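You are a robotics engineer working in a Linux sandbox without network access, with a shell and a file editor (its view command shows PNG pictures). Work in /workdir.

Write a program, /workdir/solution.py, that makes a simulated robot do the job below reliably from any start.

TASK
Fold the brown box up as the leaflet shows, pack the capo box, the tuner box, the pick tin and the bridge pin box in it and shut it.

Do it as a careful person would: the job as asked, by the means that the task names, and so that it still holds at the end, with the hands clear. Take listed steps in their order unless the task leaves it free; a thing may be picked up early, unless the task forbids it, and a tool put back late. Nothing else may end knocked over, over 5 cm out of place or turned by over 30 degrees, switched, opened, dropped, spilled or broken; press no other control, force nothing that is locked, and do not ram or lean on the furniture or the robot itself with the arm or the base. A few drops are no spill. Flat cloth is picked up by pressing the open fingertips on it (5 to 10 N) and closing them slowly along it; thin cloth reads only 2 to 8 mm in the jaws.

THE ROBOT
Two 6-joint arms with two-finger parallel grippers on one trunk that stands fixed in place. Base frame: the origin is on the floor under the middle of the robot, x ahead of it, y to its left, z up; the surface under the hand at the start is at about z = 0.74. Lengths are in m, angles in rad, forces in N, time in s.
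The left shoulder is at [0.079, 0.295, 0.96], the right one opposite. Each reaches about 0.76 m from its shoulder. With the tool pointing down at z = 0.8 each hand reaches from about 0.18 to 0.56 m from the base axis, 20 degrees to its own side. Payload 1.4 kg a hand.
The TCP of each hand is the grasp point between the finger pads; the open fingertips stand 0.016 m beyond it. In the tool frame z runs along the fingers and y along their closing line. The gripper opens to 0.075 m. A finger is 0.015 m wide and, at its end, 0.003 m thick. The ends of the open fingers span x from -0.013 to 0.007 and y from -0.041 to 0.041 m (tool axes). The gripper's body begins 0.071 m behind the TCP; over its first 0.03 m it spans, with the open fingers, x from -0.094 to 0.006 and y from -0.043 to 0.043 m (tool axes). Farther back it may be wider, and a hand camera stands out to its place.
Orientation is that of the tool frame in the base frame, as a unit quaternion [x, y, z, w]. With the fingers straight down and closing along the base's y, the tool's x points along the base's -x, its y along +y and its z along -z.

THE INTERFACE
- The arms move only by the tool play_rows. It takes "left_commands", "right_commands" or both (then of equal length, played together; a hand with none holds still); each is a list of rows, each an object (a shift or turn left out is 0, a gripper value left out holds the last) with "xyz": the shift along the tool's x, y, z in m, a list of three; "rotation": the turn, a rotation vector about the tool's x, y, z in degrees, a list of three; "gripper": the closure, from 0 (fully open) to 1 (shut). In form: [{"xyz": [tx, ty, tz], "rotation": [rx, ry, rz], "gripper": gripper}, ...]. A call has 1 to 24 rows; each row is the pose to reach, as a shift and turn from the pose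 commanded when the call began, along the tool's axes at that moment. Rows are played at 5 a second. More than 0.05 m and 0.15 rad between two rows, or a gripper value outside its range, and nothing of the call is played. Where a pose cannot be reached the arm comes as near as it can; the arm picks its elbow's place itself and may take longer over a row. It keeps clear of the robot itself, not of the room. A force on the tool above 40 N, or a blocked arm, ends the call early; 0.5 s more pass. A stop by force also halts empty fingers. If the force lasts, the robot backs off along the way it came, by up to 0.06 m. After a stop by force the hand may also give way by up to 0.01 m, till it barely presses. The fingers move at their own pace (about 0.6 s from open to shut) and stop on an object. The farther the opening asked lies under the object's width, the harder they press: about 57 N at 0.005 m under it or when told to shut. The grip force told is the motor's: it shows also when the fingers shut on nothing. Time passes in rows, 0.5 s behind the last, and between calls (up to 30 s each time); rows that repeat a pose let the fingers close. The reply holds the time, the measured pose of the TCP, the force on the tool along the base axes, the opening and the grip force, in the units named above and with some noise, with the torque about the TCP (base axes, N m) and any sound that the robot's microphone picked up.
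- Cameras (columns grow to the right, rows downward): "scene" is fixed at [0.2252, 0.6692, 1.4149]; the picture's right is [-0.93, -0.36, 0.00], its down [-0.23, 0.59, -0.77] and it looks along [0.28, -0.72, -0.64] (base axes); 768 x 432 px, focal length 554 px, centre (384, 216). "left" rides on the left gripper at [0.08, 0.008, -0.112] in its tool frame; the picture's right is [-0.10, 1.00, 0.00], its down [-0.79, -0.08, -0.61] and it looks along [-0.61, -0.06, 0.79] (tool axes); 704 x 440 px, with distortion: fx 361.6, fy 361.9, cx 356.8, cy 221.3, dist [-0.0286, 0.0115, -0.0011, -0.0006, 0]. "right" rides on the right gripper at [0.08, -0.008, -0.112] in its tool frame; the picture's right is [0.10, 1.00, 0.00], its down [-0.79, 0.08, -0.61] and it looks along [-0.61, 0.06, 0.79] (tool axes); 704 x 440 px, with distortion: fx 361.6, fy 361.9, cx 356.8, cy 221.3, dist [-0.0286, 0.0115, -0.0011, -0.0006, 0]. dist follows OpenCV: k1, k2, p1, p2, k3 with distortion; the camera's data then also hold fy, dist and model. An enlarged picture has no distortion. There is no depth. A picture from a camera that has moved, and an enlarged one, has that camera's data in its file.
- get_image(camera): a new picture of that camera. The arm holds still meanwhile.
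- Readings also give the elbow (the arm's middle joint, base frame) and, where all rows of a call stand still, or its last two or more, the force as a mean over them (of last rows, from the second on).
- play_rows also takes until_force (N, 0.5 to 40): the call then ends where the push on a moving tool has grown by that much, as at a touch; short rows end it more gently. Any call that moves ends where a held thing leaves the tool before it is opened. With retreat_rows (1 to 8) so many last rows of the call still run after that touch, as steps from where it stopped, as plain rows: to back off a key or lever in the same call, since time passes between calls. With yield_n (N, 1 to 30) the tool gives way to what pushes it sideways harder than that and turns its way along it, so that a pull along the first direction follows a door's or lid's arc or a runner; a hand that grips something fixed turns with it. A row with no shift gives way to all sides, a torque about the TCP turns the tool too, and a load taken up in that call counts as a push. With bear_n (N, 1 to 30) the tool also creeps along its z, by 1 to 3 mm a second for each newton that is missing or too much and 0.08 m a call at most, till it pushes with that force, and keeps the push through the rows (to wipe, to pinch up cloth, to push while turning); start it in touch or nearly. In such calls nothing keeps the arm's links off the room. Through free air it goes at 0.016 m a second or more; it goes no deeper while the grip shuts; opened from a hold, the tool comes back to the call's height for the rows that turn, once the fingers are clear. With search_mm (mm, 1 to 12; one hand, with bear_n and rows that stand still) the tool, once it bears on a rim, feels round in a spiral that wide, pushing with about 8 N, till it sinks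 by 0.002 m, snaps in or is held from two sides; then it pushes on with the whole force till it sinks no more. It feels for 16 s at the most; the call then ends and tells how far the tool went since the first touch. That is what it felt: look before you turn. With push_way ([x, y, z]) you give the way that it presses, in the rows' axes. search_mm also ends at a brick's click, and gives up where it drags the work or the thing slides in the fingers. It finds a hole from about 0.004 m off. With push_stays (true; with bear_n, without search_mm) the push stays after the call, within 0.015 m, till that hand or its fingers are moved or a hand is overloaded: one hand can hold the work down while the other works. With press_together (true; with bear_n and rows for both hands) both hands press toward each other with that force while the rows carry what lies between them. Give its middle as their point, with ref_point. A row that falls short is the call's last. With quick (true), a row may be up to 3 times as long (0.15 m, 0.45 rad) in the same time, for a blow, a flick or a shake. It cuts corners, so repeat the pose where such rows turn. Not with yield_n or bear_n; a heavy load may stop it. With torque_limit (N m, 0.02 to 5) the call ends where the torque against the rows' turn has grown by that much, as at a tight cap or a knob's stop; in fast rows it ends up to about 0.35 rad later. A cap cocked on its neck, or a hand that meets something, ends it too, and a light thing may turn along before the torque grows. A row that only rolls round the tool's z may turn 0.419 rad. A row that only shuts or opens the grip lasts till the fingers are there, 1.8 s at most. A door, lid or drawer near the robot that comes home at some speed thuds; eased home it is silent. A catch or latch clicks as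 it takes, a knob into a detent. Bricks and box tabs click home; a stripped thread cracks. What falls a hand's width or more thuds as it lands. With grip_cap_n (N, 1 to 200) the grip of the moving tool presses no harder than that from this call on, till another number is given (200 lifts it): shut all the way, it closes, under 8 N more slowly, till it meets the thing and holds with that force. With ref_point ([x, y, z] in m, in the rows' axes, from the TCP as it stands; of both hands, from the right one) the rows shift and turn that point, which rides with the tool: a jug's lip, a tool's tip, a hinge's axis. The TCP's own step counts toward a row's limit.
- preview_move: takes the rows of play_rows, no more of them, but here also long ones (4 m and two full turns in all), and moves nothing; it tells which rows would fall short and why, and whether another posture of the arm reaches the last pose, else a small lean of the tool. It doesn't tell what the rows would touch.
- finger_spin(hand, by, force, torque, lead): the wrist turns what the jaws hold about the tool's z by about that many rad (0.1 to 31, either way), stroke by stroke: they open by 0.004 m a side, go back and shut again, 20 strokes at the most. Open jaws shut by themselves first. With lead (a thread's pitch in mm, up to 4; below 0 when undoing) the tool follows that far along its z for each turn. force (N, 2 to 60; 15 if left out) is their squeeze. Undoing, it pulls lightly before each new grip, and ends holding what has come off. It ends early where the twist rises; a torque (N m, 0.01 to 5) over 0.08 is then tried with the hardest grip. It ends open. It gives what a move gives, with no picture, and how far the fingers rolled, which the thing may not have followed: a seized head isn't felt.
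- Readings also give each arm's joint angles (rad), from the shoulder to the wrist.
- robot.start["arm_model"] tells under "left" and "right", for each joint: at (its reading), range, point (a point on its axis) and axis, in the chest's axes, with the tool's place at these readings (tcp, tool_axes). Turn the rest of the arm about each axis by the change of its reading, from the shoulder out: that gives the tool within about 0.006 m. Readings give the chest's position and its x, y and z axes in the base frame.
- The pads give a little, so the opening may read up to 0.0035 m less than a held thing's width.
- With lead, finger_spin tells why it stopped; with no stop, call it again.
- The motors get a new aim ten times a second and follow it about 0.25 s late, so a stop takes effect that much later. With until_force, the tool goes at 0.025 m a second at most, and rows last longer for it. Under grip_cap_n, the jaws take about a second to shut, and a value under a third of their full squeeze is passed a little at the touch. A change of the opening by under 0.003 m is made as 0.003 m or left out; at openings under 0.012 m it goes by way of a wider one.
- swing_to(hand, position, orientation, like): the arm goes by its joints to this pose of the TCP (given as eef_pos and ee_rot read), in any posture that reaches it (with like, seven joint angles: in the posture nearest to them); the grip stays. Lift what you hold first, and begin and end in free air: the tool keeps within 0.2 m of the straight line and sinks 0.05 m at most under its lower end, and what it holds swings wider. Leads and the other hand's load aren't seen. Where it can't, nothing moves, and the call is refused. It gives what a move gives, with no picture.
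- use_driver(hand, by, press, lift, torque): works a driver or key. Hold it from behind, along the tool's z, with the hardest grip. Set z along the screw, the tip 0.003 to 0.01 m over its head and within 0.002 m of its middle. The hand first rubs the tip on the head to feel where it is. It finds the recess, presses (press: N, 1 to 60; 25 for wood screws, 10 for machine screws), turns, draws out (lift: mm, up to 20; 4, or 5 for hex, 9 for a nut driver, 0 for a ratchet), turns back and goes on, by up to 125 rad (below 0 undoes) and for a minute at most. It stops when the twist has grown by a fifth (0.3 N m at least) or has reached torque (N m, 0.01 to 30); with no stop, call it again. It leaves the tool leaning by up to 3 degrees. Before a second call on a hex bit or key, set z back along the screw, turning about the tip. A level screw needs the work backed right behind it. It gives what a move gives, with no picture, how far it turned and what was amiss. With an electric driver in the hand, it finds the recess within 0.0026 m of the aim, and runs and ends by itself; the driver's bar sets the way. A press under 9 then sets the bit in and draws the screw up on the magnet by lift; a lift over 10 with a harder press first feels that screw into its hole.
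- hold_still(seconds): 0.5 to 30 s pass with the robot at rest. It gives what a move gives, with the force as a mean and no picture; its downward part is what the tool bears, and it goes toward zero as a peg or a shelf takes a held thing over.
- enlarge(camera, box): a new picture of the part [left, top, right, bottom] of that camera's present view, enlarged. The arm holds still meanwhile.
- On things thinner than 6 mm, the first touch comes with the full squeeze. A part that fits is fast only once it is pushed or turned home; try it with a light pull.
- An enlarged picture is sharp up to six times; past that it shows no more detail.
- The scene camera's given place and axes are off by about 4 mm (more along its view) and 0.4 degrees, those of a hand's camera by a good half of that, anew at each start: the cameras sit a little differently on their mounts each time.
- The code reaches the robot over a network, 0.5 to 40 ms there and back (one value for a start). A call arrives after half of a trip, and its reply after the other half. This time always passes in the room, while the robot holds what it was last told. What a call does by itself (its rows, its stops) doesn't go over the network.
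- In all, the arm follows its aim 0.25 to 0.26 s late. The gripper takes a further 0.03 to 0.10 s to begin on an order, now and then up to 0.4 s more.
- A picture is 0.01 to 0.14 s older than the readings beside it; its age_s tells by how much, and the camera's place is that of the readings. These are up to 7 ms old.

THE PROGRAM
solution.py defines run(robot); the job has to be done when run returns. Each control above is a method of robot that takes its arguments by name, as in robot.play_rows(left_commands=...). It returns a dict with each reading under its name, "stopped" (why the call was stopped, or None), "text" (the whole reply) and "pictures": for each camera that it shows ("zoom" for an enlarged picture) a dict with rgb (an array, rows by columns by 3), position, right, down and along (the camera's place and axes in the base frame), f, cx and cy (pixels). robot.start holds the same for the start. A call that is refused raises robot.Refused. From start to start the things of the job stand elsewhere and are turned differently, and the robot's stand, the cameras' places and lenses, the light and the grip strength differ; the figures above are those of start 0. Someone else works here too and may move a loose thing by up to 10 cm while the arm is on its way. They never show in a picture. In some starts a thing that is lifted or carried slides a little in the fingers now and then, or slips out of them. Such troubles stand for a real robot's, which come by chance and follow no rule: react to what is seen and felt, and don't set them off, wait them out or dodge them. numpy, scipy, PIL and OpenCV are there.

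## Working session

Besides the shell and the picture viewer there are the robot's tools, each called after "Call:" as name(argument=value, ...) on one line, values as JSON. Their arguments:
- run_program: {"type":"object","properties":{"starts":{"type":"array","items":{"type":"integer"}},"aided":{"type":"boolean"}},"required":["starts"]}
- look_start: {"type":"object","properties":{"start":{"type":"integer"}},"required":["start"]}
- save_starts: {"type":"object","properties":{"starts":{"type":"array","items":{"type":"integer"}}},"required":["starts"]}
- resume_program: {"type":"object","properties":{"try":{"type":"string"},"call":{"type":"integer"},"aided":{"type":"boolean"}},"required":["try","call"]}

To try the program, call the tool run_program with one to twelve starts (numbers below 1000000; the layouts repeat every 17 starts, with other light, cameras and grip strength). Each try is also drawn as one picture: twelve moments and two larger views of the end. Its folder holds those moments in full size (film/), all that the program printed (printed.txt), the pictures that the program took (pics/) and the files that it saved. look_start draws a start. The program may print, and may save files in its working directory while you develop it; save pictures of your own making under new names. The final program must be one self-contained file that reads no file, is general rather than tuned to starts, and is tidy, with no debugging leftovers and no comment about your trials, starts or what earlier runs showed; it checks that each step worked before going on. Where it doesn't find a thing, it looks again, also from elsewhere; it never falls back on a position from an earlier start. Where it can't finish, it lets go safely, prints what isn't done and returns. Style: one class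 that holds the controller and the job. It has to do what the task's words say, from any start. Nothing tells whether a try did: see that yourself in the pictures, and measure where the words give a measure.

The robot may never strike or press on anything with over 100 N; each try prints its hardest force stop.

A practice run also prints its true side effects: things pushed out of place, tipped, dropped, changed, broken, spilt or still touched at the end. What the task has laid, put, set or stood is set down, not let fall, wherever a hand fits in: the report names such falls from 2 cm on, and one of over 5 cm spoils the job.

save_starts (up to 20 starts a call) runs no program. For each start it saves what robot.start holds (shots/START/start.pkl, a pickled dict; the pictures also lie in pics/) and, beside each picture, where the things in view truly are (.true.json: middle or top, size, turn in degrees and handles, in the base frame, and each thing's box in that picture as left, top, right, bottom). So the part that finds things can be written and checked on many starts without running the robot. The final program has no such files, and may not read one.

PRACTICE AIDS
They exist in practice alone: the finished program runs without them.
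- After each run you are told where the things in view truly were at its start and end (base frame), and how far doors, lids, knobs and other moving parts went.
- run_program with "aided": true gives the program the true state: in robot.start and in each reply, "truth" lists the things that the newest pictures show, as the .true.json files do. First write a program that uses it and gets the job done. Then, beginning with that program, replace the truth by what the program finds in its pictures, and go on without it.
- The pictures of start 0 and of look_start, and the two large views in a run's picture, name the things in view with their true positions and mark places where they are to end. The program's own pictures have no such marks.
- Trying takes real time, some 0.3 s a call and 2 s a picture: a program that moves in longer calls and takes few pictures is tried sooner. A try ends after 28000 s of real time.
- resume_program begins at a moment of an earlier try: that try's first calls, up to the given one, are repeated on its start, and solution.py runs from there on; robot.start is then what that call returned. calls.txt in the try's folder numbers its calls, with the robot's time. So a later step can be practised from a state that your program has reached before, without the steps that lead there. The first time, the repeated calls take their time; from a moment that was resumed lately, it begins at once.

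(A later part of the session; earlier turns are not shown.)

```bash
cd /workdir; cat src/ops.py
```

```text
EDGE = np.array([0.006, 0, 0.015])


def seesaw(a, s=1, top=45, u=-20):
    me, other = HAND[s], HAND[-s]
    hold = lambda z: a.P(-s, at((u, 102, z), lean(33, 0, 90), EDGE))
    pad = EDGE + (0, 0.0375, 0)
    def arc(ang, N=4.5, out=0, up=0):
        c, n, T = np.cos(np.radians(ang)), np.sin(np.radians(ang)), min(ang / 20, 1) * 1.8
        N = N and N + 4.5 * min(ang / 15, 1)
        return dict(pose=a.P(s, at((u, -86.5 + (216.5 + out) * c, (216.5 + out) * n + up), lean(6 - 0.25 * ang, 3 + 0.4 * ang), pad)), push=a.F(s, (0, -N * c - T * n, -N * n + T * c)) * (N > 0))
    a.swing(other, hold(60))
    a.swing(me, arc(0, 0, 8, 50)["pose"])
    a.move(**{other: hold(15), me: arc(0, 0, 7, 15)}, rest=1)
    a.move(**{other: [hold(3), dict(push=(0, 0, -22))], me: [arc(0, 0, 4), dict(push=(0, 0, -4))]}, step=0.006)
    a.move(**{me: dict(pose=arc(0)["pose"], push=a.F(s, (0, -4.5, -4)))}, step=0.002, rest=1)
    a.move(**{me: [arc(x) for x in (0.5, 2, 5, 9, *range(13, top + 1, 4))]})
    a.state("seesaw top"); a.tell(me)
    a.move(**{me: [arc(x) for x in (top - 6, top - 12, top - 18, top - 24)]})
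    a.state("seesaw back")
    a.move(**{me: [arc(top - 26, 0), arc(top - 26, 0, 25)]})
    a.state("seesaw")


def hold_floor(a, s, z, u=0, v=10):
    return dict(pose=a.P(s, at((u, v, z + 1), lean(31, 10, 0))), gap=0)



def normal(name, angles):
    return folded(name, angles)[:3, 2]


def side_up(a, s, tops, first=False):
    me, other = HAND[s], HAND[-s]
    def on(x, F=0):
        R, g = lean(np.interp(x, (15, 90, 140, 160), (52, 35, 30, 22)), 12), np.interp(x, (30, 70), (0.024, 0.013))
        t = against("side", {"side": x}, (0, 118), R, g, 1)
        t[2, 3] += max(0, 0.006 - carry(t, TIP + (0, g / 2, 0))[2])
        return dict(pose=a.P(s, t), push=a.F(s, F * normal("side", {"side": x})), gap=g)
    R, tip = lean(52, 12), TIP + (0, 0.013, 0)
    if first:
        a.move(**{me: [dict(pose=a.P(s, at((0, 150, 50), R, tip)), gap=0.024), a.P(s, at((0, 140, 12), R, tip)), a.P(s, at((0, 116, 10), R, tip))]}, turn=0.14)
        a.move(**{other: [dict(push=(0, 0, 0)), pose((0, 0, 0.05)) @ a.goal[other], hold_floor(a, -s, 55, v=22), hold_floor(a, -s, 3, v=22), dict(push=(0, 0, -20))]})
        a.state("held"); a.sync()
    else:
        a.move(**{other: [hold_floor(a, -s, 70, v=22), hold_floor(a, -s, 12, v=22)], me: [dict(pose=a.P(s, at((0, 150, 70), R, tip)), gap=0.024), a.P(s, at((0, 138, 12), R, tip))]}, turn=0.14, step=0.025)
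        a.move(**{other: [hold_floor(a, -s, 3, v=22), dict(push=(0, 0, -20))], me: [a.P(s, at((0, 135, 5), R, tip)), a.P(s, at((0, 120, 5), R, tip))]}, step=0.006)
        a.state("under")
    a.move(**{me: [on(x, 5) for x in range(34, 91, 8)] + [on(x, np.interp(x, (90, 130, 142), (5, 7, 11))) for x in np.linspace(98, 142, 5)]}, rest=1)
    a.state("top"); a.tell(me)
    for x, F in tops:
        a.move(**{me: [on(x, F)]}, rest=1); a.state("top %d" % x); a.tell(me)
    a.move(**{me: [on(x, max(0, x - 90) / 10) for x in (130, 115, 100, 88)] + [pose(a.F(s, (0, 0.015, 0.03))) @ on(85)["pose"]]})
    a.state("off")


def ear_on(a, s, name, x, F=0, side=86, clear=0.0, up=0):
    spin = np.interp(x, (0, 90, 150), (0, 50, 60) if name == "bear" else (105, 75, 60))
    ang = {"side": side, name: x}
    t = against(name, ang, (105 * (1 if name == "bear" else -1), 112), lean(*((8, 19) if name == "bear" else (6, 10)), spin), clear=clear)
    return dict(pose=pose((0, 0, up)) @ a.P(s, t), push=a.F(s, F * normal(name, ang)), gap=0)


def tap(a, s, x, F=0, clear=0, up=0):
    t = against("side", {"side": x}, (0, 112), lean(8, 15), clear=clear)
    return dict(pose=pose((0, 0, up)) @ a.P(s, t), push=a.F(s, F * normal("side", {"side": x})), gap=0)


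def ears(a, s):
    me = HAND[s]
    e = lambda *p, **k: ear_on(a, s, *p, **k)
    for name in ("fear", "bear"):
        a.move(**{me: [e(name, -40, clear=10, up=0.045), e(name, -40, clear=8)]}, turn=0.14, step=0.03)
        a.move(**{me: [e(name, x, np.interp(x, (-30, 20, 60, 160), (0.5, 1.5, 1.2, 1.3))) for x in np.linspace(-20, 160, 10)]}, turn=0.14, rest=1); a.state(name)
        a.move(**{me: [e(name, x) for x in (120, 95, 70)] + [e(name, 65, up=0.045)]}, turn=0.14, step=0.03)
    a.state("ears")
    a.move(**{me: [tap(a, s, 70, 0, 10, 0.04), tap(a, s, 70, 0, 8), tap(a, s, 92, 3)]}, turn=0.14, step=0.025, rest=1)
    a.move(**{me: [tap(a, s, 80, 0, 5), tap(a, s, 80, 0, 5, 0.05)]}, step=0.025); a.state("tapped")


def wall_grip(u, front, side=84, high=22):
    """Left tool pose that holds the side wall by its faces."""
    return folded("side", {"side": side}) @ at((u, 86.5 + high, HALF), rot("x", -90) @ lean(0, front))


def pitched(deg, slide=0):
    """The box turned about its front (deg > 0) or back crease."""
    p = np.array([-0.069 * np.sign(deg), 0, 0.0014])
    return pose(p + (slide, 0, 0), rot("y", -deg)) @ pose(-p)


def back_off(t, d):
    return t @ pose((0, 0, -d))


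def panel_grip(f, t, i, v=46):
    """Left tool pose that holds the inner wall by its faces."""
    return folded("inner", {"front": f, "top": t, "inner": i}) @ at((-142, v, HALF), rot("y", -90) @ lean(22, 0, 90))


def arched(p, b):
    """The floor pitched by p with the back wall folded by b and the tuck's end on the table."""
    return pose((0.069 - 0.002 * p, 0, 0.0014 + 0.207 * np.sin(np.radians(p - b))), rot("y", p)) @ pose((-0.069, 0, -0.0014))


def holding(a, s, side=89, p=0, b=0, push=(0, 0, 0)):
    return dict(pose=a.P(s, arched(p, b) @ wall_grip(40, 21, side)), push=a.F(s, push))


def crease_ends(a, s):
    me, other = HAND[s], HAND[-s]
    g = holding(a, s)["pose"]
    grip = arched(32, 0) @ panel_grip(0, 0, 0)
    a.move(**{me: [dict(pose=back_off(g, 0.06), gap=0.04), g]}, turn=0.14, step=0.025)
    a.move(**{me: [dict(gap=0)]}, rest=2); a.state("grip")
    a.move(**{me: [holding(a, s, p=p) for p in (10, 20, 32)]}, rest=1, step=0.02); a.state("pitched"); a.tell(me)
    a.move(**{other: [dict(pose=a.P(-s, pose((0, 0.08, 0)) @ back_off(grip, 0.05)), gap=0.06), a.P(-s, back_off(grip, 0.045)), a.P(-s, grip)]}, turn=0.14, step=0.03)
    a.move(**{other: [dict(gap=0)]}, rest=2); a.state("panel"); print(a.last[other + "_finger_gap"])
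    low = lambda f, t, i, *push, p=0, b=0: dict(pose=a.P(-s, arched(p, b) @ panel_grip(f, t, i)), push=a.F(-s, np.r_[push, np.zeros(6)][:6]))
    steps = ((34, 14), (41, 32), (48, 48))
    a.move(**{other: [low(0, 0, 0, 1, 0, 1.5, p=p, b=b) for p, b in steps], me: [holding(a, s, 89, p, b, (-1, 0, -4)) for p, b in steps]}, step=0.012, rest=1); a.state("back"); a.tell(other)
    def up(f, t, F, p=0, M=0):
        return low(f, t, 3, F * np.sin(np.radians(f + p)), 0, F * np.cos(np.radians(f + p)), 0, M, p=p, b=p)
    steps = ((40, 14), (27, 32), (13, 52), (0, 72))
    a.move(**{other: [up(f, 3, 3, p) for p, f in steps], me: [holding(a, s, 89, p, p, (-2, 0, -2 - 3 * (p == 0))) for p, f in steps]}, step=0.012); a.state("lowered"); a.tell(other)
    a.move(**{other: [up(88, 4, 3)], me: holding(a, s, push=(-2, 0, -12))}, rest=1); a.state("front"); a.tell(other)
    end = up(55, 0, 0)
    a.move(**{other: [end, dict(gap=0.04), {}, back_off(end["pose"], 0.04)]}); a.state("free")


def profile(f, t, i, h, c):
    """Outer points (u, z in m) of the front wall at h, its top corners, and of the inner wall at c from its crease."""
    ang = {"front": f, "top": t, "inner": i}
    return np.array([carry(folded(n, ang), (u / 1000, 0, 0))[::2] for n, u in (("front", -69.1 - h), ("front", -114.1), ("top", -120.9), ("inner", -120.9 - c))])


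def jaws(a, s, point, tilt, gap, push, v=42):
    """The rear fingertip's inner edge at (u, z)."""
    R = rot("y", -tilt) @ lean(18, 0, 90)
    return dict(pose=a.P(s, at((point[0] * 1000, v, point[1] * 1000), R, TIP + (0, gap / 2, 0))), gap=gap, push=a.F(s, np.r_[push[0], 0, -push[1], 0, push[2:], 0, 0][:6]))


def raising(a, s, f, F, clear=0):
    tilt = 35
    n = np.array([np.cos(np.radians(tilt)), np.sin(np.radians(tilt))])
    p = profile(f, 2, 57, 36, 0)
    way = np.radians(min(tilt, 90 - f))
    tip = p[0] + n * (((p[:3] - p[0]) @ n - (0.0025, 0.0035, 0.004)).min() - clear / 1000)
    tip += max(0, 0.008 - tip[1]) * np.array([-n[1] / n[0], 1])
    return jaws(a, s, tip, tilt, 0, (F * np.cos(way), -F * np.sin(way)))


def rolling(a, s, f, t, i, tilt, loose, push, c=30, clear=0):
    p = profile(f, t, i, 0, c)
    n = np.array([np.cos(np.radians(tilt)), np.sin(np.radians(tilt))])
    wall = np.array([np.sin(np.radians(f)), np.cos(np.radians(f))])
    d = np.radians(f + t + i)
    tip = p[3] - (clear / 1000 + 0.0025 * max(0, np.sin(d - np.radians(tilt)))) * np.array([np.sin(d), np.cos(d)])
    return jaws(a, s, tip, tilt, max(0, (tip - p[0]) @ wall / (n @ wall) + loose / 1000), push)


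def heard(a, me):
    print("    gap", a.last[me + "_finger_gap"], a.last[me + "_gripper_force"])


def roll_over(a, s):
    me, other = HAND[s], HAND[-s]
    first = rolling(a, s, 42, 0, 0, 25, 0, (0, 0), clear=8, c=32); first["gap"] = 0.03
    a.move(**{me: [{**first, "pose": pose((0, 0, 0.05)) @ first["pose"]}, first]}, turn=0.14, step=0.025); a.state("ready")
    save(a, "b")
    for f, t, i, tilt, loose, push in ((65, 2, 2, 15, 15, (1.5, -0.5)), (90, 4, 3, 15, 20, (3, 0.5)), (90, 15, 8, 20, 15, (5, 2.5)), (90, 35, 6, 25, 15, (3.8, 3.3)), (90, 65, 6, 25, 12, (1.8, 3.8)), (90, 95, 8, 22, 6, (0.5, 5)), (90, 108, 15, 20, 1, (0.5, 8)), (90, 105, 40, 16, 0, (1, 7)), (90, 92, 72, 10, -1, (2, 6, 0.05)), (90, 90, 90, 3, -2, (2, 6, 0.08))):
        a.move(**{me: [rolling(a, s, f, t, i, tilt, loose, push, c=32 if t + i < 130 else 28)]}, rest=1); a.state("roll %d %d" % (f, t + i)); heard(a, me)
    a.tell(me)
    a.move(**{me: dict(gap=0)}, rest=2); a.state("squeezed"); heard(a, me)
    a.move(**{me: [dict(push=(0, 0, 0), gap=0.03), {}, pose((0, 0, 0.06)) @ a.goal[me]]}); a.state("open")
    a.zoom((-60, 0, 30), 200)


def front_grip(v=55, side=30):
    return at((-65.7, v, 22), lean(side, -2, 90))


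def take_front(a, s, v=55, side=30, F=8):
    me = HAND[s]
    g = a.P(s, front_grip(v, side))
    a.move(**{me: [dict(pose=pose((0, 0, 0.055)) @ g, gap=0.04, push=(0, 0, 0)), {}, g]}, turn=0.14, step=0.02)
    a.move(**{me: [dict(gap=0), {}, dict(push=(0, 0, -F))]}, rest=2); a.state("front held")


def wing_grip(b, l, w, spot=(188, 104), side=42, off=0):
    return folded("wing", {"back": b, "lid": l, "wing": w}) @ at((*spot, HALF + off), rot("y", 90) @ lean(side, 0, 90))


def lid_up(a, s, front=18):
    me, other = HAND[s], HAND[-s]
    def under(b, F=0, v=100, clear=0):
        k = np.clip((b - 15) / 70, 0, 1)
        R = blend(pose(r=lean(52, front)), pose(r=lean(42, 0, 90)), k)[:3, :3]
        t = against("wing", {"back": b}, (165 + 23 * k, v), R, 0.032, 1, clear)
        return dict(pose=a.P(s, t), gap=0.032, push=a.F(s, F * normal("wing", {"back": b})))
    start = under(15)
    out = pose(a.F(s, (0, 0.04, 0))) @ start["pose"]
    a.move(**{me: [{**start, "pose": pose((0, 0, 0.09)) @ out}, out]}, turn=0.14, step=0.025); a.tell(me)
    a.move(**{me: [start]}, step=0.012, rest=1); a.state("under"); a.tell(me)
    a.move(**{me: [under(b, 1.5) for b in (22, 30, 45, 60, 75, 88)]}, turn=0.14, rest=1); a.state("raised"); a.tell(me)
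    clamp = lambda b, l, *push: dict(pose=a.P(s, wing_grip(b, l, 0, (188, 66))), push=a.F(s, push))
    a.move(**{me: [dict(pose=a.P(s, wing_grip(86, 0, 0, (188, 66), off=13))), dict(clamp(88, 0, -1.5, 0, 0), gap=0)]}, rest=2); a.state("clamped"); heard(a, me)
    a.move(**{me: [clamp(89, 6, -2.5, 0, 0)]}, rest=1); a.state("b 90")
    a.move(**{me: [clamp(b, l, -1, 0, -1, 0, -0.1, 0) for b, l in ((80, 25), (65, 50), (52, 72), (45, 88))]}, rest=1); a.state("creased"); a.tell(me)
    return clamp


def wing_in(a, s, b=45, l=45, gap=0.008):
    """The other hand clamps the lid; this one starts clear of the wing."""
    me, other = HAND[s], HAND[-s]
    g = lambda w, v=104, off=0: a.P(s, wing_grip(b, l, w, (188, v), off=off))
    inward = lambda side, F: a.F(side, (0, -F, 0))
    a.move(**{me: [dict(pose=g(0, 140), gap=0.04, push=(0, 0, 0)), {}, g(0)]}, turn=0.14, step=0.025)
    a.move(**{me: [dict(gap=0)]}, rest=2); a.state("wing held"); heard(a, me)
    a.move(**{me: [g(w) for w in (20, 45, 70, 95, 118)]}, turn=0.14, rest=1); a.state("turned"); a.tell(me)
    a.move(**{me: [g(95), g(68), dict(gap=0.024), g(68, 138)]}, turn=0.14, step=0.02); a.state("let go")
    fork = lambda v, n, gap, F=0: dict(pose=g(0, v, n - gap * 500), gap=gap, push=inward(s, F))
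    a.move(**{me: [g(35, 145), fork(128, 20, 0.032), {}, fork(108, 20, 0.032)]}, turn=0.14, step=0.02); a.settle(me); a.state("ready"); a.tell(me)
    for v, n, gp, F in ((87, 20, 0.032, 4), (74, 20, 0.029, 8), (60, 20, 0.023, 9), (52, 18, 0.02, 6), (52, gap * 1000 - 1.4, gap, 1)):
        a.move(**{me: [fork(v, n, gp, F)], other: [dict(push=inward(-s, F))]}, step=0.012, rest=1); a.state("swept %d" % v); heard(a, me); a.tell(me)
    a.move(**{h: dict(push=(0, 0, 0)) for h in SIDE})


def tuck_grip(b, l, k, v=48, side=62):
    return folded("tuck", {"back": b, "lid": l, "tuck": k}) @ at((256, v, HALF), rot("y", 90) @ lean(side, 0, 90))


def tuck_in(a, s):
    me, other = HAND[s], HAND[-s]
    g = lambda b, l, k, d=0: a.P(s, back_off(tuck_grip(b, l, k), d))
    a.move(**{me: [dict(pose=g(44, 42, 0, 0.045), gap=0.04), {}, g(44, 42, 0)]}, turn=0.14, step=0.025)
    a.move(**{me: [dict(gap=0)]}, rest=2); a.state("tuck held"); heard(a, me)
    a.move(**{me: [dict(pose=g(*x), push=a.F(s, (F * 0.3, 0, F, 0, -0.2, 0))) for *x, F in ((44, 42, 20, 0), (43, 32, 50, 1.5), (42, 24, 80, 2.5), (42, 18, 112, 3))]}, turn=0.14, rest=1); a.state("turned"); a.tell(me)
    a.move(**{me: [dict(pose=g(43, 30, 85), push=(0, 0, 1.5)), dict(pose=g(44, 40, 60), push=(0, 0, 0)), dict(gap=0.024), g(43, 40, 60, 0.045)]}, turn=0.14, step=0.02); a.state("let go")


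def lid_grip(b=45, l=45, spot=(221, 57), side=38):
    return folded("lid", {"back": b, "lid": l}) @ at((*spot, HALF), rot("y", 90) @ lean(side, 0, 90))


def wing_off(a, s):
    a.move(**{HAND[s]: [dict(gap=0.06, pose=a.P(s, wing_grip(45, 45, 0, (188, 56), off=21))), {}, a.P(s, wing_grip(45, 45, 0, (188, 112), off=21))]}, rest=1); a.state("off")


def over(name, ang, t, gap, finger):
    """How far a finger stands off the outer face of a panel (mm)."""
    pts = finger_points(gap)
    p = carry(inv(folded(name, ang)) @ t, pts[pts[:, 1] * finger >= 0]) * 1000
    near = p[inside(outline(name), p)]
    return -near[:, 2].max() if len(near) else 99


def straddle(b, l, side=57, h=36, gap=0.075):
    """Left tool pose with one finger on the back wall and the other on the lid."""
    ang = {"back": b, "lid": l}
    poses = [against("back", ang, (69 + h, 0), lean(side, 0, spin), gap, 1) for spin in range(0, 90, 2)]
    off = [over("lid", ang, t, gap, -1) for t in poses]
    return poses[max(0, int(np.argmax(np.array(off) < 0)) - 1)]


def on_tuck(l, k, clear=0, b=90):
    return against("tuck", {"back": b, "lid": l, "tuck": k}, (265, 0), lean(22, 35, 90), clear=clear)


def shut(a, s):
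    me, other = HAND[s], HAND[-s]
    stop = against("front", {"front": 90}, (-104, 0), lean(22, 35, 90))
    lid = lambda b, l, clear=0: a.P(s, against("lid", {"back": b, "lid": l}, (178, -12), lean(57, 0, 15), 0.075, -1, clear))
    a.move(**{other: [dict(pose=a.P(-s, pose((-0.02, 0, 0.06)) @ stop), gap=0), a.P(-s, pose((-0.008, 0, 0)) @ stop), a.P(-s, stop)]}, step=0.02, turn=0.14); a.settle(other); a.state("stop")
    first = lid(44, 41, 8)
    a.move(**{me: [dict(pose=pose(a.F(s, (-0.005, 0.12, 0.01))) @ first, gap=0.075), first]}, step=0.025, turn=0.14); a.state("behind")
    a.move(**{me: [lid(48, 45), lid(55, 50), lid(63, 55)]}, rest=1); a.state("leaning"); a.tell(me); a.tell(other)
    for b, l, F in ((75, 48, 2), (90, 44, 5), (90, 62, 5)):
        a.move(**{me: dict(pose=a.P(s, straddle(b, l)), push=a.F(s, (-F, 0, -1))), other: dict(push=a.F(s, (F, 0, 0)))}, rest=1); a.state("b %d l %d" % (b, l)); a.tell(me); a.tell(other)
    a.move(**{me: dict(push=a.F(s, (0, 0, -1))), other: dict(push=(0, 0, 0))})
    a.move(**{other: [a.P(-s, pose((-0.025, 0, 0.01)) @ stop), a.P(-s, pose((-0.03, 0, 0.01)) @ on_tuck(62, 55, 10)), a.P(-s, on_tuck(62, 55, 10))]}); a.settle(other); a.state("hooked"); a.tell(me)
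    save(a, "a")
    for l, k, hold in ((62, 70, 62), (62, 90, 62), (62, 108, 62), (71, 104, 68), (79, 98, 76)):
        F = 0.12 * (k - 55) * normal("tuck", {"back": 90, "lid": l, "tuck": k})
        a.move(**{other: dict(pose=a.P(-s, on_tuck(l, k)), push=a.F(s, F)), me: dict(pose=a.P(s, straddle(90, hold)), push=a.F(s, (-F[0], 0, -1)))}, rest=1); a.state("l %d k %d" % (l, k)); a.tell(other)
    a.move(**{other: [dict(push=(0, 0, 0)), pose(a.F(s, (-0.02, 0, 0.04))) @ a.goal[other]], me: dict(push=a.F(s, (0, 0, -2)))}); a.state("let go")
    press = lambda l, F=0, clear=0: dict(pose=a.P(-s, against("lid", {"back": 90, "lid": l}, (226, 0), lean(22, 20, 90), clear=clear)), push=(0, 0, -F))
    a.move(**{other: [press(74, 0, 8), press(82, 3), press(90, 6)], me: [dict(push=(0, 0, 0)), pose((0, 0, 0.02)) @ a.goal[me]]}, rest=1); a.state("pressed"); a.tell(other)
    a.move(**{other: press(90, 12)}, rest=1); a.state("pressed"); a.tell(other)
    a.move(**{other: [press(90), press(90, 0, 50)], me: pose((0, 0, 0.05)) @ a.goal[me]}, rest=1); a.state("off")
```

```bash
cd /workdir; for f in exp20 exp26 exp28 exp29 exp32 exp33; do echo "### $f"; cat src/$f.py; done; grep -n "def apart" -A22 src/model.py; cat tools/dry.py | head -80
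```

```text
### exp20

def run(robot):
    np.set_printoptions(suppress=True, linewidth=150)
    a = Arms(robot)
    a.sync()
    seesaw(a)
    if not angle(a, "right side") > 4: return
    side_up(a, 1, [(150, 16), (156, 22)], first=True)
    a.move(left=[a.P(1, at((0, 100, 90), lean(30, 10, 40)))], right=[dict(push=(0, 0, 0)), hold_floor(a, -1, 80, v=100)], step=0.025)
    a.sync()
    side_up(a, -1, [(150, 16), (156, 22), (162, 27), (168, 30)])
    save(a, "a")
### exp26

def run(robot):
    np.set_printoptions(suppress=True, linewidth=150)
    a = Arms(robot)
    load(a, "045_start0/state_b.pkl"); a.sync(); s = -1; me = "right"
    for f, t, i, tilt, loose, push in ((52, 1, 60, 25, 12, (1, 0)), (70, 2, 72, 25, 12, (2, 1)), (86, 4, 88, 22, 6, (1.5, 3)), (89, 8, 108, 20, 1, (1, 4)), (90, 12, 125, 18, 0, (2, 4)), (90, 25, 135, 12, -1, (3, 4, 0.05)), (90, 60, 118, 4, -2, (3, 3, 0.08))):
        a.move(**{me: [rolling(a, s, f, t, i, tilt, loose, push)]}, rest=1); a.state("roll %d %d" % (f, t + i)); heard(a, me)
    a.move(right=dict(gap=0), rest=2); a.state("squeezed"); heard(a, me); a.tell(me)
    a.zoom((-60, 0, 30), 170)
    save(a, "a")
    a.move(right=[dict(push=(0, 0, -10))], rest=1); a.state("pull 10")
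    a.move(right=[dict(push=(0, 0, -20))], rest=1); a.state("pull 20")
    a.move(right=[dict(push=(0, 0, -28))], rest=1); a.state("pull 28"); a.tell(me)
    a.move(right=[dict(push=(0, 0, 0)), dict(gap=0.03)], rest=2); a.state("open")
    a.zoom((-60, 0, 30), 170)
### exp28

def run(robot):
    np.set_printoptions(suppress=True, linewidth=150)
    a = Arms(robot)
    load(a, "051_start0/state_a.pkl"); a.sync(); s = -1; me = "right"; other = "left"
    R = lean(20, 3, 0)
    top = lambda z, F=0: dict(pose=a.P(1, at((-61, 48, z), R)), gap=0, push=(0, 0, -F))
    a.move(right=[jaws(a, s, (-0.050, 0.016), -5, 0.026, (0, 0))], left=[top(60)], rest=1); a.state("ready"); a.tell(me)
    a.last = robot.play_rows(right_commands=[{"gripper": 0.82}], grip_cap_n=10); a.gap[me] = 0.0135
    a.move(right=[jaws(a, s, (-0.063, 0.014), -5, 0.0, (0, 0))], rest=2); a.state("loose"); heard(a, me); a.tell(me)
    a.move(left=[top(50, 5)], rest=1); a.state("touch")
    for F in (14, 22, 30):
        a.move(left=[top(48, F)], rest=1); a.state("press %d" % F); heard(a, me); a.tell(other)
    a.move(right=[dict(gap=0.04, push=(0, 0, 0))], rest=2); a.state("open")
    a.move(left=[top(48, 0), top(90)], rest=1); a.state("off")
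    save(a, "a")
### exp29

def run(robot):
    np.set_printoptions(suppress=True, linewidth=150)
    a = Arms(robot)
    load(a, "052_start0/state_a.pkl"); a.sync()
    a.move(right=[pose((0, -0.08, 0.08)) @ a.goal["right"]], left=[pose((0, 0.05, 0.02)) @ a.goal["left"]], step=0.025)
    take_front(a, 1)
    old = a.B; a.B = pose((0.385, 0.02, 0.74))
    a.move(left=[dict(push=(0, 0, -1)), a.P(1, front_grip()), dict(push=(0, 0, -8))], rest=1); a.state("moved"); a.sync()
    clamp = lid_up(a, -1)
    a.move(right=[clamp(45, 45, 0, 0, 0)], rest=1); a.state("upright")
    save(a, "a")
    a.move(right=[dict(gap=0.07)], rest=3); a.state("open")
    a.move(right=[dict(gap=0), {}, clamp(45, 88, -1, 0, -1, 0, -0.1, 0)], rest=1); a.state("again")
    a.last = robot.hold_still(seconds=25); a.state("held")
    a.move(right=[clamp(45, 50, 0, 0, 0), dict(gap=0.07)], rest=3); a.state("open")
### exp32

def run(robot):
    np.set_printoptions(suppress=True, linewidth=150)
    a = Arms(robot)
    load(a, "056_start0/state_a.pkl"); a.sync()
    a.last = robot.play_rows(right_commands=[{"gripper": 1}], grip_cap_n=200)
    a.move(left=[dict(push=(0, 0, 0)), dict(gap=0.04), pose((0, 0, 0.07)) @ a.goal["left"], a.P(1, at((30, 150, 120), lean(38, 0, 90)))], step=0.025); a.state("free")
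    wing_in(a, 1, gap=0.0145)
    wing_off(a, 1)
    a.move(left=[a.P(1, wing_grip(45, 45, 0, (250, 112), off=21)), dict(pose=a.P(1, lid_grip(spot=(252, 88))), gap=0.03), a.P(1, lid_grip())], step=0.02); a.settle("left")
    a.move(left=dict(gap=0), rest=2); a.state("lid held"); heard(a, "left")
    a.move(right=[dict(gap=0.04), a.P(-1, wing_grip(45, 45, 0, (188, 104)))])
    wing_in(a, -1, gap=0.0145)
    wing_off(a, -1)
    a.move(left=[dict(gap=0.03), a.P(1, lid_grip(spot=(245, 75)))], right=[a.P(-1, at((0, 130, 120), lean(35, 0, 90)))], step=0.025); a.state("free")
    a.sync()
    save(a, "a")
    take_front(a, -1)
    tuck_in(a, 1)
    save(a, "b"); a.zoom((60, 0, 80), 300)
### exp33

def run(robot):
    np.set_printoptions(suppress=True, linewidth=150)
    a = Arms(robot)
    load(a, "062_start0/state_a.pkl")
    take_front(a, -1)
    tuck_in(a, 1)
    a.move(right=[dict(push=(0, 0, 0)), dict(gap=0.04), pose((0, 0, 0.06)) @ a.goal["right"]], left=a.P(1, at((80, 130, 150), lean(57, 0, 60)))); a.state("free")
    a.sync() if "dry" not in a.last else 0
    shut(a, 1)
    a.last = robot.hold_still(seconds=5); a.state("later")
    a.zoom((0, 0, 40), 260)
76:def apart(one, two):
77-    """Least distance between two sets of capsules."""
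78-    (a, ra), (b, rb) = one, two
79-    u, v, w = (a[:, 1] - a[:, 0])[:, None], (b[:, 1] - b[:, 0])[None], a[:, None, 0] - b[None, :, 0]
80-    uu, uv, vv, uw, vw = ((x * y).sum(-1) for x, y in ((u, u), (u, v), (v, v), (u, w), (v, w)))
81-    s = np.clip((uv * vw - vv * uw) / (uu * vv - uv * uv + 1e-14), 0, 1)
82-    t = np.clip((uv * s + vw) / vv, 0, 1)
83-    s = np.clip((uv * t - uw) / uu, 0, 1)
84-    return (np.linalg.norm(w + s[..., None] * u - t[..., None] * v, axis=-1) - ra[:, None] - rb).min()
# dry.py [x y yaw]: runs solution.py against a robot that follows its commands exactly
import sys, pickle, numpy as np
src=open('/workdir/solution.py').read(); G={}; exec(src,G)
from scipy.spatial.transform import Rotation
class Fake:
    Refused=RuntimeError
    def __init__(s,box):
        s.start=dict(pickle.load(open('/workdir/shots/0/start.pkl','rb')),dry=1,stopped=None,text='')
        s.start['truth']=[dict(name='brown box',centre=[box[0],box[1],0.741],yaw=box[2]-90,tilt=0)]
        s.r=dict(s.start); s.T={h:G['links'](h,np.delete(s.r[h+'_joint angles'],2))[-1] for h in ('left','right')}
    def put(s,h,t):
        s.T[h]=t; s.r={**s.r,h+'_joint angles':np.insert(G['joints_for'](h,t)[0],2,0)}
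    def play_rows(s,**k):
        for h in ('left','right'):
            if h+'_commands' in k:
                w=k[h+'_commands'][-1]; s.put(h,s.T[h]@G['pose'](w.get('xyz',[0,0,0]),Rotation.from_rotvec(np.radians(w.get('rotation',[0,0,0]))).as_matrix())); n=len(k[h+'_commands'])
        s.r['time']+=n/5+.5; return s.r
    def swing_to(s,hand,position,orientation,like=None):
        s.put(hand,G['pose'](position,Rotation.from_quat(orientation).as_matrix())); s.r['time']+=1.5; return s.r
    def __getattr__(s,n): return lambda **k: s.r
box=[float(x) for x in sys.argv[1:4]] or [0.412,0.05,6.2]
A=G['Arms']; st=A.state
def state(a,label=''):
    if a.log: print('%-14s clear %4.0f reach %5.2f t=%.0f'%(label,min(l[0] for l in a.log)*1000,min(l[1] for l in a.log),a.last['time']))
    a.log=[]
A.state=state; A.tell=lambda *a,**k:None; G["angle"]=lambda a,n:77.0
ld=G['load']
def load(a,p):
    ld(a,p); a.log=[]
    for h in a.cmd: a.robot.put(h,a.cmd[h])
    a.last=a.robot.r
G['load']=load
G['run'](Fake(box))
```

```bash
cd /workdir; cat tools/calfit2.py; cat tools/end.py tools/mont.py; cat shots/0/pics/*scene*.true.json | head -c 3000; ls shots/0 shots/0/pics; ls runs/063*
```

```text
import sys; sys.path.insert(0,'/workdir/src'); sys.path.insert(0,'/workdir/tools')
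from flatfit import *
import pickle
np.set_printoptions(precision=2,suppress=True,linewidth=190)
D=[d for d in pickle.load(open(sys.argv[1],'rb')) if (abs(d['res'])<1).mean()>0.88]
exec(open('/workdir/tools/calfit.py').read().split("D=[d for")[1].split("\n",1)[1].split("def model")[0])
names=['off','mount','flex','lag','gain','base','tool']
sg=dict(off=[.05]*6,mount=[.002]*3+[.005]*3,flex=[.005]*3+[.02]*3,lag=[.01]*6,gain=[.03]*6,base=[.003]*3+[.01]*3,tool=[.003]*3+[.02]*3)
def model(x,d,use):
    k=0 if d['hand']=='left' else 1
    B=d['B']@pose((x[0],x[1],0),rot('z',np.degrees(x[2])))
    y=dict(zip(use,x[6:].reshape(2,-1,6)[k])); z=np.zeros(6)
    q=d['qq']+y['off']+y.get('flex',z)*d['g']+y.get('lag',z)*d['lag']+y.get('gain',z)*(d['qq']-np.radians([40,35,90,40,90,0]))
    tool=links(d['hand'],q)[-1]
    b=pose((0.06,.3*SIDE[d['hand']],.9)); tool=nudge(nudge(b,y.get('base',z))@inv(b)@tool,y.get('tool',z))
    return B,tool,nudge(tool@d['mount'],y['mount'])
for use,sc in [(['off','mount','lag'],0),(['off','mount','lag','flex'],1),(['off','mount','lag','gain'],0),(['off','mount','lag','base'],0),(['off','mount','lag','gain','flex'],0),(['off','mount','lag','gain','flex','base'],1)]:
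    sig=np.r_[.0003,.0003,.005,[.01 if sc else 1e-6]*3,np.tile(np.concatenate([sg[u] for u in use]),2)]
    def f(x):
        r=[x/sig*1.5]
        for d in D:
            B,tool,T=model(x,d,use); ok=d['ok']; c=dict(d['pic']); c['f']*=1+x[5]; c['fy']*=1+x[5]
            r.append(((pr(c,T,carry(B,P[ok]*(1+x[3],1+x[4],1)))-d['m'][ok])*d['nn'][ok]).sum(1)[abs(d['res'])<.6][::3])
        return np.concatenate(r)
    r=least_squares(f,np.zeros(len(sig)),x_scale=sig,method='lm'); x=r.x
    E=[]
    for d in D:
        B,tool,T=model(x,d,use); tip=carry(inv(T)@tool,(0,0,.015))
        E.append((carry(inv(B)@T,tip)-carry(inv(d['B'])@d['T'],tip))*1000)
    print(use,'rms px %.2f'%np.sqrt(np.mean(r.fun[len(x):]**2)),'tip rms',np.sqrt(np.mean(np.square(E),0)),'box',x[:6]*[1000,1000,57.3,100,100,100])
    for k in (0,1):
        print('  ',*['%s %s'%(u,y*(np.r_[[1000]*3,[57.3]*3] if u in('mount','base','tool') else 100 if u=='gain' else 57.3)) for u,y in zip(use,x[6:].reshape(2,-1,6)[k])])
# end.py run : the two large end views
import sys,glob
from PIL import Image
im=Image.open(glob.glob('/workdir/runs/%s*/film.png'%sys.argv[1])[0]); w,h=im.size
im.crop((0,600,w,h)).save('/workdir/tmp/m.png')
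import cv2, sys, numpy as np
# mont.py out cols width files...
out, cols, w = sys.argv[1], int(sys.argv[2]), int(sys.argv[3])
ims=[]
for f in sys.argv[4:]:
    im=cv2.imread(f); im=cv2.resize(im,(w,int(w*im.shape[0]/im.shape[1])),interpolation=cv2.INTER_AREA)
    cv2.putText(im,f.split('/')[-1][:-4],(4,14),0,0.45,(0,0,255),1); ims.append(im)
h=max(i.shape[0] for i in ims)
ims=[np.pad(i,((0,h-i.shape[0]),(0,0),(0,0))) for i in ims]
while len(ims)%cols: ims.append(ims[0]*0)
cv2.imwrite(out,np.vstack([np.hstack(ims[k:k+cols]) for k in range(0,len(ims),cols)]))
{"time_s": 0.0, "things": [{"name": "brown box", "centre": [0.412, 0.05, 0.741], "size": [0.173, 0.138, 0.003], "yaw": -84.0, "tilt": 0, "foot_top_z": [0.74, 0.743], "box": [366, 243, 468, 333]}, {"name": "capo box", "centre": [0.492, 0.26, 0.749], "size": [0.072, 0.036, 0.018], "yaw": -39.0, "tilt": 0, "foot_top_z": [0.74, 0.758], "box": [299, 340, 343, 394]}, {"name": "brown box inside", "top": [0.414, 0.05, 0.743], "size": [0.146, 0.101], "yaw": -84.0}, {"name": "tuner box", "centre": [0.325, -0.184, 0.749], "size": [0.062, 0.04, 0.018], "yaw": -121.0, "tilt": 0, "foot_top_z": [0.74, 0.758], "box": [483, 197, 515, 226]}, {"name": "pick tin", "centre": [0.646, 0.278, 0.748], "size": [0.055, 0.04, 0.016], "yaw": -124.0, "tilt": 0, "foot_top_z": [0.74, 0.756], "box": [199, 325, 245, 363]}, {"name": "bridge pin box", "centre": [0.654, -0.116, 0.748], "size": [0.05, 0.036, 0.016], "yaw": 15.0, "tilt": 0, "foot_top_z": [0.74, 0.756], "box": [318, 185, 346, 203]}, {"name": "brown box left front ear", "centre": [0.306, 0.148, 0.741], "handles": [[0.285, 0.136, 0.741]], "moves": "turns", "axis": [-0.11, 0.99, 0.0], "pivot": [0.335, 0.152, 0.741], "now": -0.0, "shut_open": [90.0, 0.0], "box": [445, 334, 488, 361]}, {"name":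 "brown box left side", "centre": [0.4, 0.159, 0.741], "moves": "turns", "axis": [0.99, 0.11, 0.0], "pivot": [0.403, 0.136, 0.741], "now": 0.0, "shut_open": [90.0, 0.0], "box": [359, 315, 450, 356]}, {"name": "brown box left back ear", "centre": [0.491, 0.169, 0.741], "handles": [[0.511, 0.162, 0.741]], "moves": "turns", "axis": [0.11, -0.99, 0.0], "pivot": [0.465, 0.167, 0.741], "now": 0.0, "shut_open": [90.0, 0.0], "box": [329, 310, 367, 336]}, {"name": "brown box front wall", "centre": [0.321, 0.04, 0.741], "moves": "turns", "axis": [-0.11, 0.99, 0.0], "pivot": [0.344, 0.042, 0.741], "now": -0.0, "shut_open": [90.0, 0.0], "box": [452, 257, 495, 340]}, {"name": "patch lead", "centre": [0.353, -0.4, 0.743], "corners": [[0.283, -0.383, 0.742], [0.283, -0.417, 0.742], [0.439, -0.421, 0.747], [0.439, -0.379, 0.747]], "top_z": 0.747, "box": [470, 140, 546, 166]}, {"name": "power lead", "centre": [0.353, -0.488, 0.743], "corners": [[0.283, -0.471, 0.742], [0.283, -0.505, 0.742], [0.439, -0.509, 0.746], [0.439, -0.467, 0.746]], "top_z": 0.746, "box": [480, 122, 552, 146]}, {"name": "brown box wall top", "centre": [0.295, 0.037, 0.741], "moves": "turns", "axis": [-0.11, 0.99, 0.0], "pivot": [0.299, 0.037, 0.741], "now": -0.0, "shut_open": [90.0, 0.0], "box": [482, 263, 498, 339]}, {"name": "brown box inner wall", "centre": [0.27, 0.034, 0.741], "handles": [[0.256, 0.033, 0.741]], "moves": "turns", "axis": [-0.11, 0.99, 0.0], "pivot": [0.292, 0.037, 0.741], "now": 0.0, "shut_open": [90.0, 0.0], "box": [486, 263, 524, 343]}, {"name": "power lead", "centre": [0.353, -0.312, 0.743], "corners": [[0.283, -0.295, 0.742], [0.283, -0.329, 0.742], [0.439, -0.333, 0.746], [0.439, -0.291, 0.746]], "top_z": 0.746, "box": [460, 160, 540, 188]}, {"name": shots/0:
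pics
start.pkl

shots/0/pics:
000_left.json
000_left.png
000_left.true.json
000_right.json
000_right.png
000_right.true.json
000_scene.json
000_scene.png
000_scene.true.json
calls.txt
film
film.png
pics
printed.txt
solution.py
state_a.pkl
```

View /workdir/start0/pics/000_scene.png

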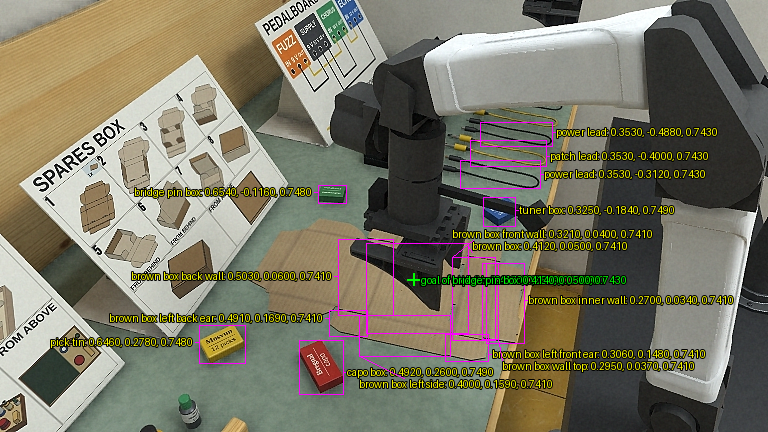

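```bash
cd /workdir; ls runs | tail -32 | tr '\n' ' '; echo; for r in 044 045; do echo "## $r"; sed -n '/^def crease_ends/,/^def profile/p;/^def run/,$p' runs/${r}_start0/solution.py; done; cat runs/045_start0/printed.txt | cut -c1-200
```

```text
032_start0 033_start0 034_start0 035_start0 036_start0 037_start0 038_start0 039_start0 040_start0 041_start0 042_start0 043_start0 044_start0 045_start0 046_start0 047_start0 048_start0 049_start0 050_start0 051_start0 052_start0 053_start0 054_start0 055_start0 056_start0 057_start0 058_start0 059_start0 060_start0 061_start0 062_start0 063_start0 
## 044
def crease_ends(a, s, side=76, top=45):
    me, other = HAND[s], HAND[-s]
    g = holding(a, s, side)["pose"]
    way = lambda x: holding(a, s, side, x, min(x / 12, 1) * np.array((0, 0, -4, 0, 0.4, 0)))
    grip = pitched(-top) @ panel_grip(0, 0, 0)
    a.move(**{me: [dict(pose=back_off(g, 0.06), gap=0.04), g]}, turn=0.14, step=0.025)
    a.move(**{me: [dict(gap=0)]}, rest=2); a.state("grip")
    a.move(**{me: [way(x) for x in np.linspace(0, top, 8)[1:]]}, rest=1); a.state("pitched"); a.tell(me)
    a.move(**{other: [dict(pose=a.P(-s, pose((0, 0.08, 0)) @ back_off(grip, 0.06)), gap=0.05), a.P(-s, back_off(grip, 0.05)), a.P(-s, grip)]}, turn=0.14, step=0.03)
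    a.move(**{other: [dict(gap=0)]}, rest=2); a.state("panel"); print(a.last[other + "_finger_gap"])
    low = lambda f, t, i, *push, p=0: dict(pose=a.P(-s, pitched(-p) @ panel_grip(f, t, i)), push=a.F(-s, np.r_[push, np.zeros(6)][:6]))
    steps = ((36, 11, 13), (25, 12, 30), (12, 13, 50), (0, 13, 68))
    a.move(**{other: [low(0, t, i, 0, 0, -2, 0, 0.3, p=p) for p, t, i in steps], me: [holding(a, s, side, p) for p, t, i in steps]}, step=0.012); a.state("lowered"); a.tell(other)
    a.move(**{other: [low(0, 12, x, 0, 0, -8, 0, 0.2) for x in (75, 90, 108)], me: holding(a, s, side, 0, (0, 0, -12))}, rest=1); a.state("inner"); a.tell(other)
    a.move(**{other: [low(0, 6, 72, 0, 0, -2, 0, 0.05)] + [low(x, 3, 60, 4 * np.sin(np.radians(x)), 0, 4 * np.cos(np.radians(x))) for x in (5, 15, 30, 45, 60)]}, rest=1); a.state("front"); a.tell(other)
    end = low(30, 2, 58)
    a.move(**{other: [end, dict(gap=0.04), {}, back_off(end["pose"], 0.05)]}); a.state("free")


def profile(f, t, i, h, c):
def run(robot):
    np.set_printoptions(suppress=True, linewidth=150)
    a = Arms(robot)
    load(a, "035_start0/state_a.pkl"); a.sync()
    s = -1; me = HAND[s]
    e = lambda *p, **k: ear2(a, s, *p, **k)
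    for name in ("fear", "bear"):
        a.move(**{me: [e(name, -50, clear=10, up=0.045), e(name, -50, clear=8)]}, turn=0.14, step=0.03)
        for xs in ((-30, -5, 20, 45), (65, 85), (105, 125), (145, 165)):
            a.move(**{me: [e(name, x, np.interp(x, (-30, 20, 60, 160), (0.5, 1.5, 1.2, 2))) for x in xs]}, turn=0.14, rest=1); a.state(name + " %d" % xs[-1]); a.tell(me)
            if xs[-1] == 125: a.zoom((0, -60, 30), 170)
        a.move(**{me: [e(name, x) for x in (120, 95, 70)] + [e(name, 65, up=0.045)]}, turn=0.14, step=0.03); a.state("  back")
    save(a, "a")
## 045
def crease_ends(a, s):
    me, other = HAND[s], HAND[-s]
    g = holding(a, s)["pose"]
    grip = arched(32, 0) @ panel_grip(0, 0, 0)
    a.move(**{me: [dict(pose=back_off(g, 0.06), gap=0.04), g]}, turn=0.14, step=0.025)
    a.move(**{me: [dict(gap=0)]}, rest=2); a.state("grip")
    a.move(**{me: [holding(a, s, p=p) for p in (10, 20, 32)]}, rest=1, step=0.02); a.state("pitched"); a.tell(me)
    a.move(**{other: [dict(pose=a.P(-s, pose((0, 0.08, 0)) @ back_off(grip, 0.05)), gap=0.06), a.P(-s, back_off(grip, 0.045)), a.P(-s, grip)]}, turn=0.14, step=0.03)
    a.move(**{other: [dict(gap=0)]}, rest=2); a.state("panel"); print(a.last[other + "_finger_gap"])
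    low = lambda f, t, i, *push, p=0, b=0: dict(pose=a.P(-s, arched(p, b) @ panel_grip(f, t, i)), push=a.F(-s, np.r_[push, np.zeros(6)][:6]))
    steps = ((34, 14), (41, 32), (48, 48))
    a.move(**{other: [low(0, 0, 0, 1, 0, 1.5, p=p, b=b) for p, b in steps], me: [holding(a, s, 89, p, b, (-1, 0, -4)) for p, b in steps]}, step=0.012, rest=1); a.state("back"); a.tell(other)
    steps = ((38, 11, 13), (25, 12, 35), (12, 13, 57), (0, 13, 72))
    a.move(**{other: [low(0, t, i, 0, 0, -2, 0, 0.3, p=p, b=p) for p, t, i in steps], me: [holding(a, s, 89, p, p) for p, t, i in steps]}, step=0.012); a.state("lowered"); a.tell(other)
    a.move(**{other: [low(0, 12, x, 0, 0, -8, 0, 0.2) for x in (80, 92, 108)], me: holding(a, s, push=(0, 0, -12))}, rest=1); a.state("inner"); a.tell(other)
    a.move(**{other: [low(0, 6, 72, 0, 0, -2, 0, 0.05)] + [low(x, 3, 60, 4 * np.sin(np.radians(x)), 0, 4 * np.cos(np.radians(x))) for x in (5, 15, 30, 45, 60)]}, rest=1); a.state("front"); a.tell(other)
    end = low(30, 2, 58)
    a.move(**{other: [end, dict(gap=0.04), {}, back_off(end["pose"], 0.05)]}); a.state("free")


def profile(f, t, i, h, c):
def run(robot):
    np.set_printoptions(suppress=True, linewidth=150)
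    a = Arms(robot)
    load(a, "044_start0/state_a.pkl"); a.sync()
    a.move(right=[tap(a, -1, 70, 0, 10, 0.04), tap(a, -1, 70, 0, 8), tap(a, -1, 92, 3)], turn=0.14, step=0.025, rest=1)
    a.move(right=[tap(a, -1, 80, 0, 5), tap(a, -1, 80, 0, 5, 0.05)], step=0.025); a.state("tapped")
    a.move(left=[dict(push=(0, 0, 0)), hold_floor(a, 1, 70, v=50), hold_floor(a, 1, 80, v=120)], right=[{}, {}, hold_floor(a, -1, 80, v=30)], step=0.03, turn=0.14)
    a.move(right=[hold_floor(a, -1, 12, v=22), hold_floor(a, -1, 3, v=22), dict(push=(0, 0, -12))], step=0.025)
    ears(a, 1)
    a.move(right=[dict(push=(0, 0, 0)), hold_floor(a, -1, 70, v=40), hold_floor(a, -1, 160, v=240)], step=0.03)
    save(a, "a")
    crease_ends(a, 1)
    save(a, "c"); roll_over(a, -1); save(a, "d")
tapped t=91 box [0.412, 0.049, 0.741] -84.0 tilt 0 lbe=-22 lfe=-22 ls=84 rbe=89 rfe=88 rs=92
fear t=106 box [0.412, 0.049, 0.741] -84.0 tilt 0 lbe=-22 lfe=158 ls=76 rbe=89 rfe=88 rs=92
bear t=115 box [0.412, 0.049, 0.741] -84.0 tilt 0 lbe=164 lfe=82 ls=77 rbe=89 rfe=88 rs=92
ears t=117 box [0.412, 0.049, 0.741] -84.0 tilt 0 lbe=84 lfe=82 ls=74 rbe=89 rfe=88 rs=92
tapped t=121 box [0.412, 0.049, 0.741] -84.0 tilt 0 lbe=84 lfe=82 ls=85 rbe=89 rfe=88 rs=92
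saved a at t=124.8
grip t=128 box [0.413, 0.047, 0.742] -84.0 tilt 0 lbe=84 lfe=82 ls=88 rbe=89 rfe=88 rs=92
pitched t=130 box [0.359, 0.043, 0.87] -89.0 tilt 31 bw=4 l=3 lbe=83 lfe=82 ls=78 rbe=88 rs=92
 l tip [ -2.2  84.3 145.2] err [ 5.7 -2.6  0.1] lag [-0.3  0.7 -0.1  1.2 -1.1 -0.8] F [-3.7, 1.2, -0.8]
panel t=136 box [0.365, 0.044, 0.886] -84.0 tilt 30 lbe=83 lfe=82 ls=90 rbe=88 rfe=88
0.0023
back t=139 box [0.35, 0.041, 0.791] -83.0 tilt 45 bw=45 fw=4 iw=-1 lbe=86 lfe=82 ls=89 rfe=88
 r tip [-165.6  -46.8  161.5] err [ 2.6 -0.8  3.3] lag [-0.3  0.3 -1.3 -0.1 -0.2  0.7] F [-0.9, -3.2, -0.1]
lowered t=143 box [0.406, 0.044, 0.742] -85.0 tilt 0 bw=16 fw=-2 iw=83 lbe=83 lfe=82 ls=88 rfe=88 rs=92 wt=4
 r tip [-130.3  -44.2   33.1] err [-7.7  1.8  9.1] lag [-0.9  3.4 -0.3 -1.  -1.2 -1.6] F [-4.7, -2.6, 12.9]
inner t=146 box [0.406, 0.044, 0.741] -85.0 tilt 0 bw=16 iw=117 lbe=83 lfe=82 ls=88 rfe=88 rs=92 wt=3
 r tip [-110.5  -44.7   27.6] err [-0.3  1.3  6.5] lag [-0.   3.5  0.4 -2.8  2.7 -1.9] F [-2.3, -1.2, 8.8]
front t=152 box [0.409, 0.044, 0.742] -84.0 tilt 1 bw=16 fw=51 iw=68 lbe=83 lfe=86 ls=89 rfe=88 rs=92 wt=4
 r tip [-85.  -46.   69.9] err [-1.8 -0.   5.7] lag [-0.8  1.1 -2.4 -2.3 -0.3 -1. ] F [-8.0, -3.4, -0.7]
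free t=155 box [0.41, 0.044, 0.741] -84.0 tilt 0 bw=15 fw=20 iw=59 lbe=83 lfe=82 ls=88 rfe=88 rs=92
saved c at t=155.1
ready t=158 box [0.41, 0.044, 0.741] -84.0 tilt 0 bw=15 fw=20 iw=59 lbe=83 lfe=82 ls=88 rfe=88 rs=92
raised t=159 box [0.414, 0.043, 0.745] -82.0 tilt 2 bw=15 fw=90 iw=59 lbe=83 lfe=90 ls=91 rfe=90 rs=92
 r tip [-68.4 -43.4  43.5] err [ 5.4 -1.4  7.6] lag [-1.2  0.6 -2.3 -2.7  1.4 -1.7] F [-5.6, -3.3, 0.4]
 l tip [30.6 82.3 21. ] err [-9.4 -4.2 -2.4] lag [ 0.4  3.6  2.3  5.5 -1.2 -1.9] F [1.7, -0.3, 10.1]
back t=162 box [0.413, 0.043, 0.741] -82.0 tilt 0 bw=14 fw=45 iw=59 lbe=83 lfe=85 ls=89 rbe=88 rfe=88
saved b at t=161.5
roll 52 61 t=163 box [0.413, 0.043, 0.741] -82.0 tilt 0 bw=14 fw=49 iw=62 lbe=83 lfe=86 ls=88 rfe=88 rs=92 wt=1
    gap 0.0385 0.1 []
roll 70 74 t=164 box [0.413, 0.043, 0.741] -82.0 tilt 0 bw=14 fw=69 iw=69 lbe=83 lfe=88 ls=88 rfe=89 rs=92 wt=2
    gap 0.0413 0.2 []
roll 84 92 t=165 box [0.413, 0.043, 0.741] -82.0 tilt 0 bw=14 fw=81 iw=87 lbe=83 lfe=89 ls=88 rbe=88 rfe=89 rs=92 wt=5
    gap 0.0445 0.0 []
roll 87 116 t=166 box [0.413, 0.043, 0.741] -82.0 tilt 0 bw=14 fw=78 iw=114 lbe=83 lfe=89 ls=88 rbe=88 rfe=89 rs=92 wt=9
    gap 0.0374 0.7 []
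  stopped: stopped in row 3 (right hand): the held thing left the tool; the commanded pose is now the measured one
```

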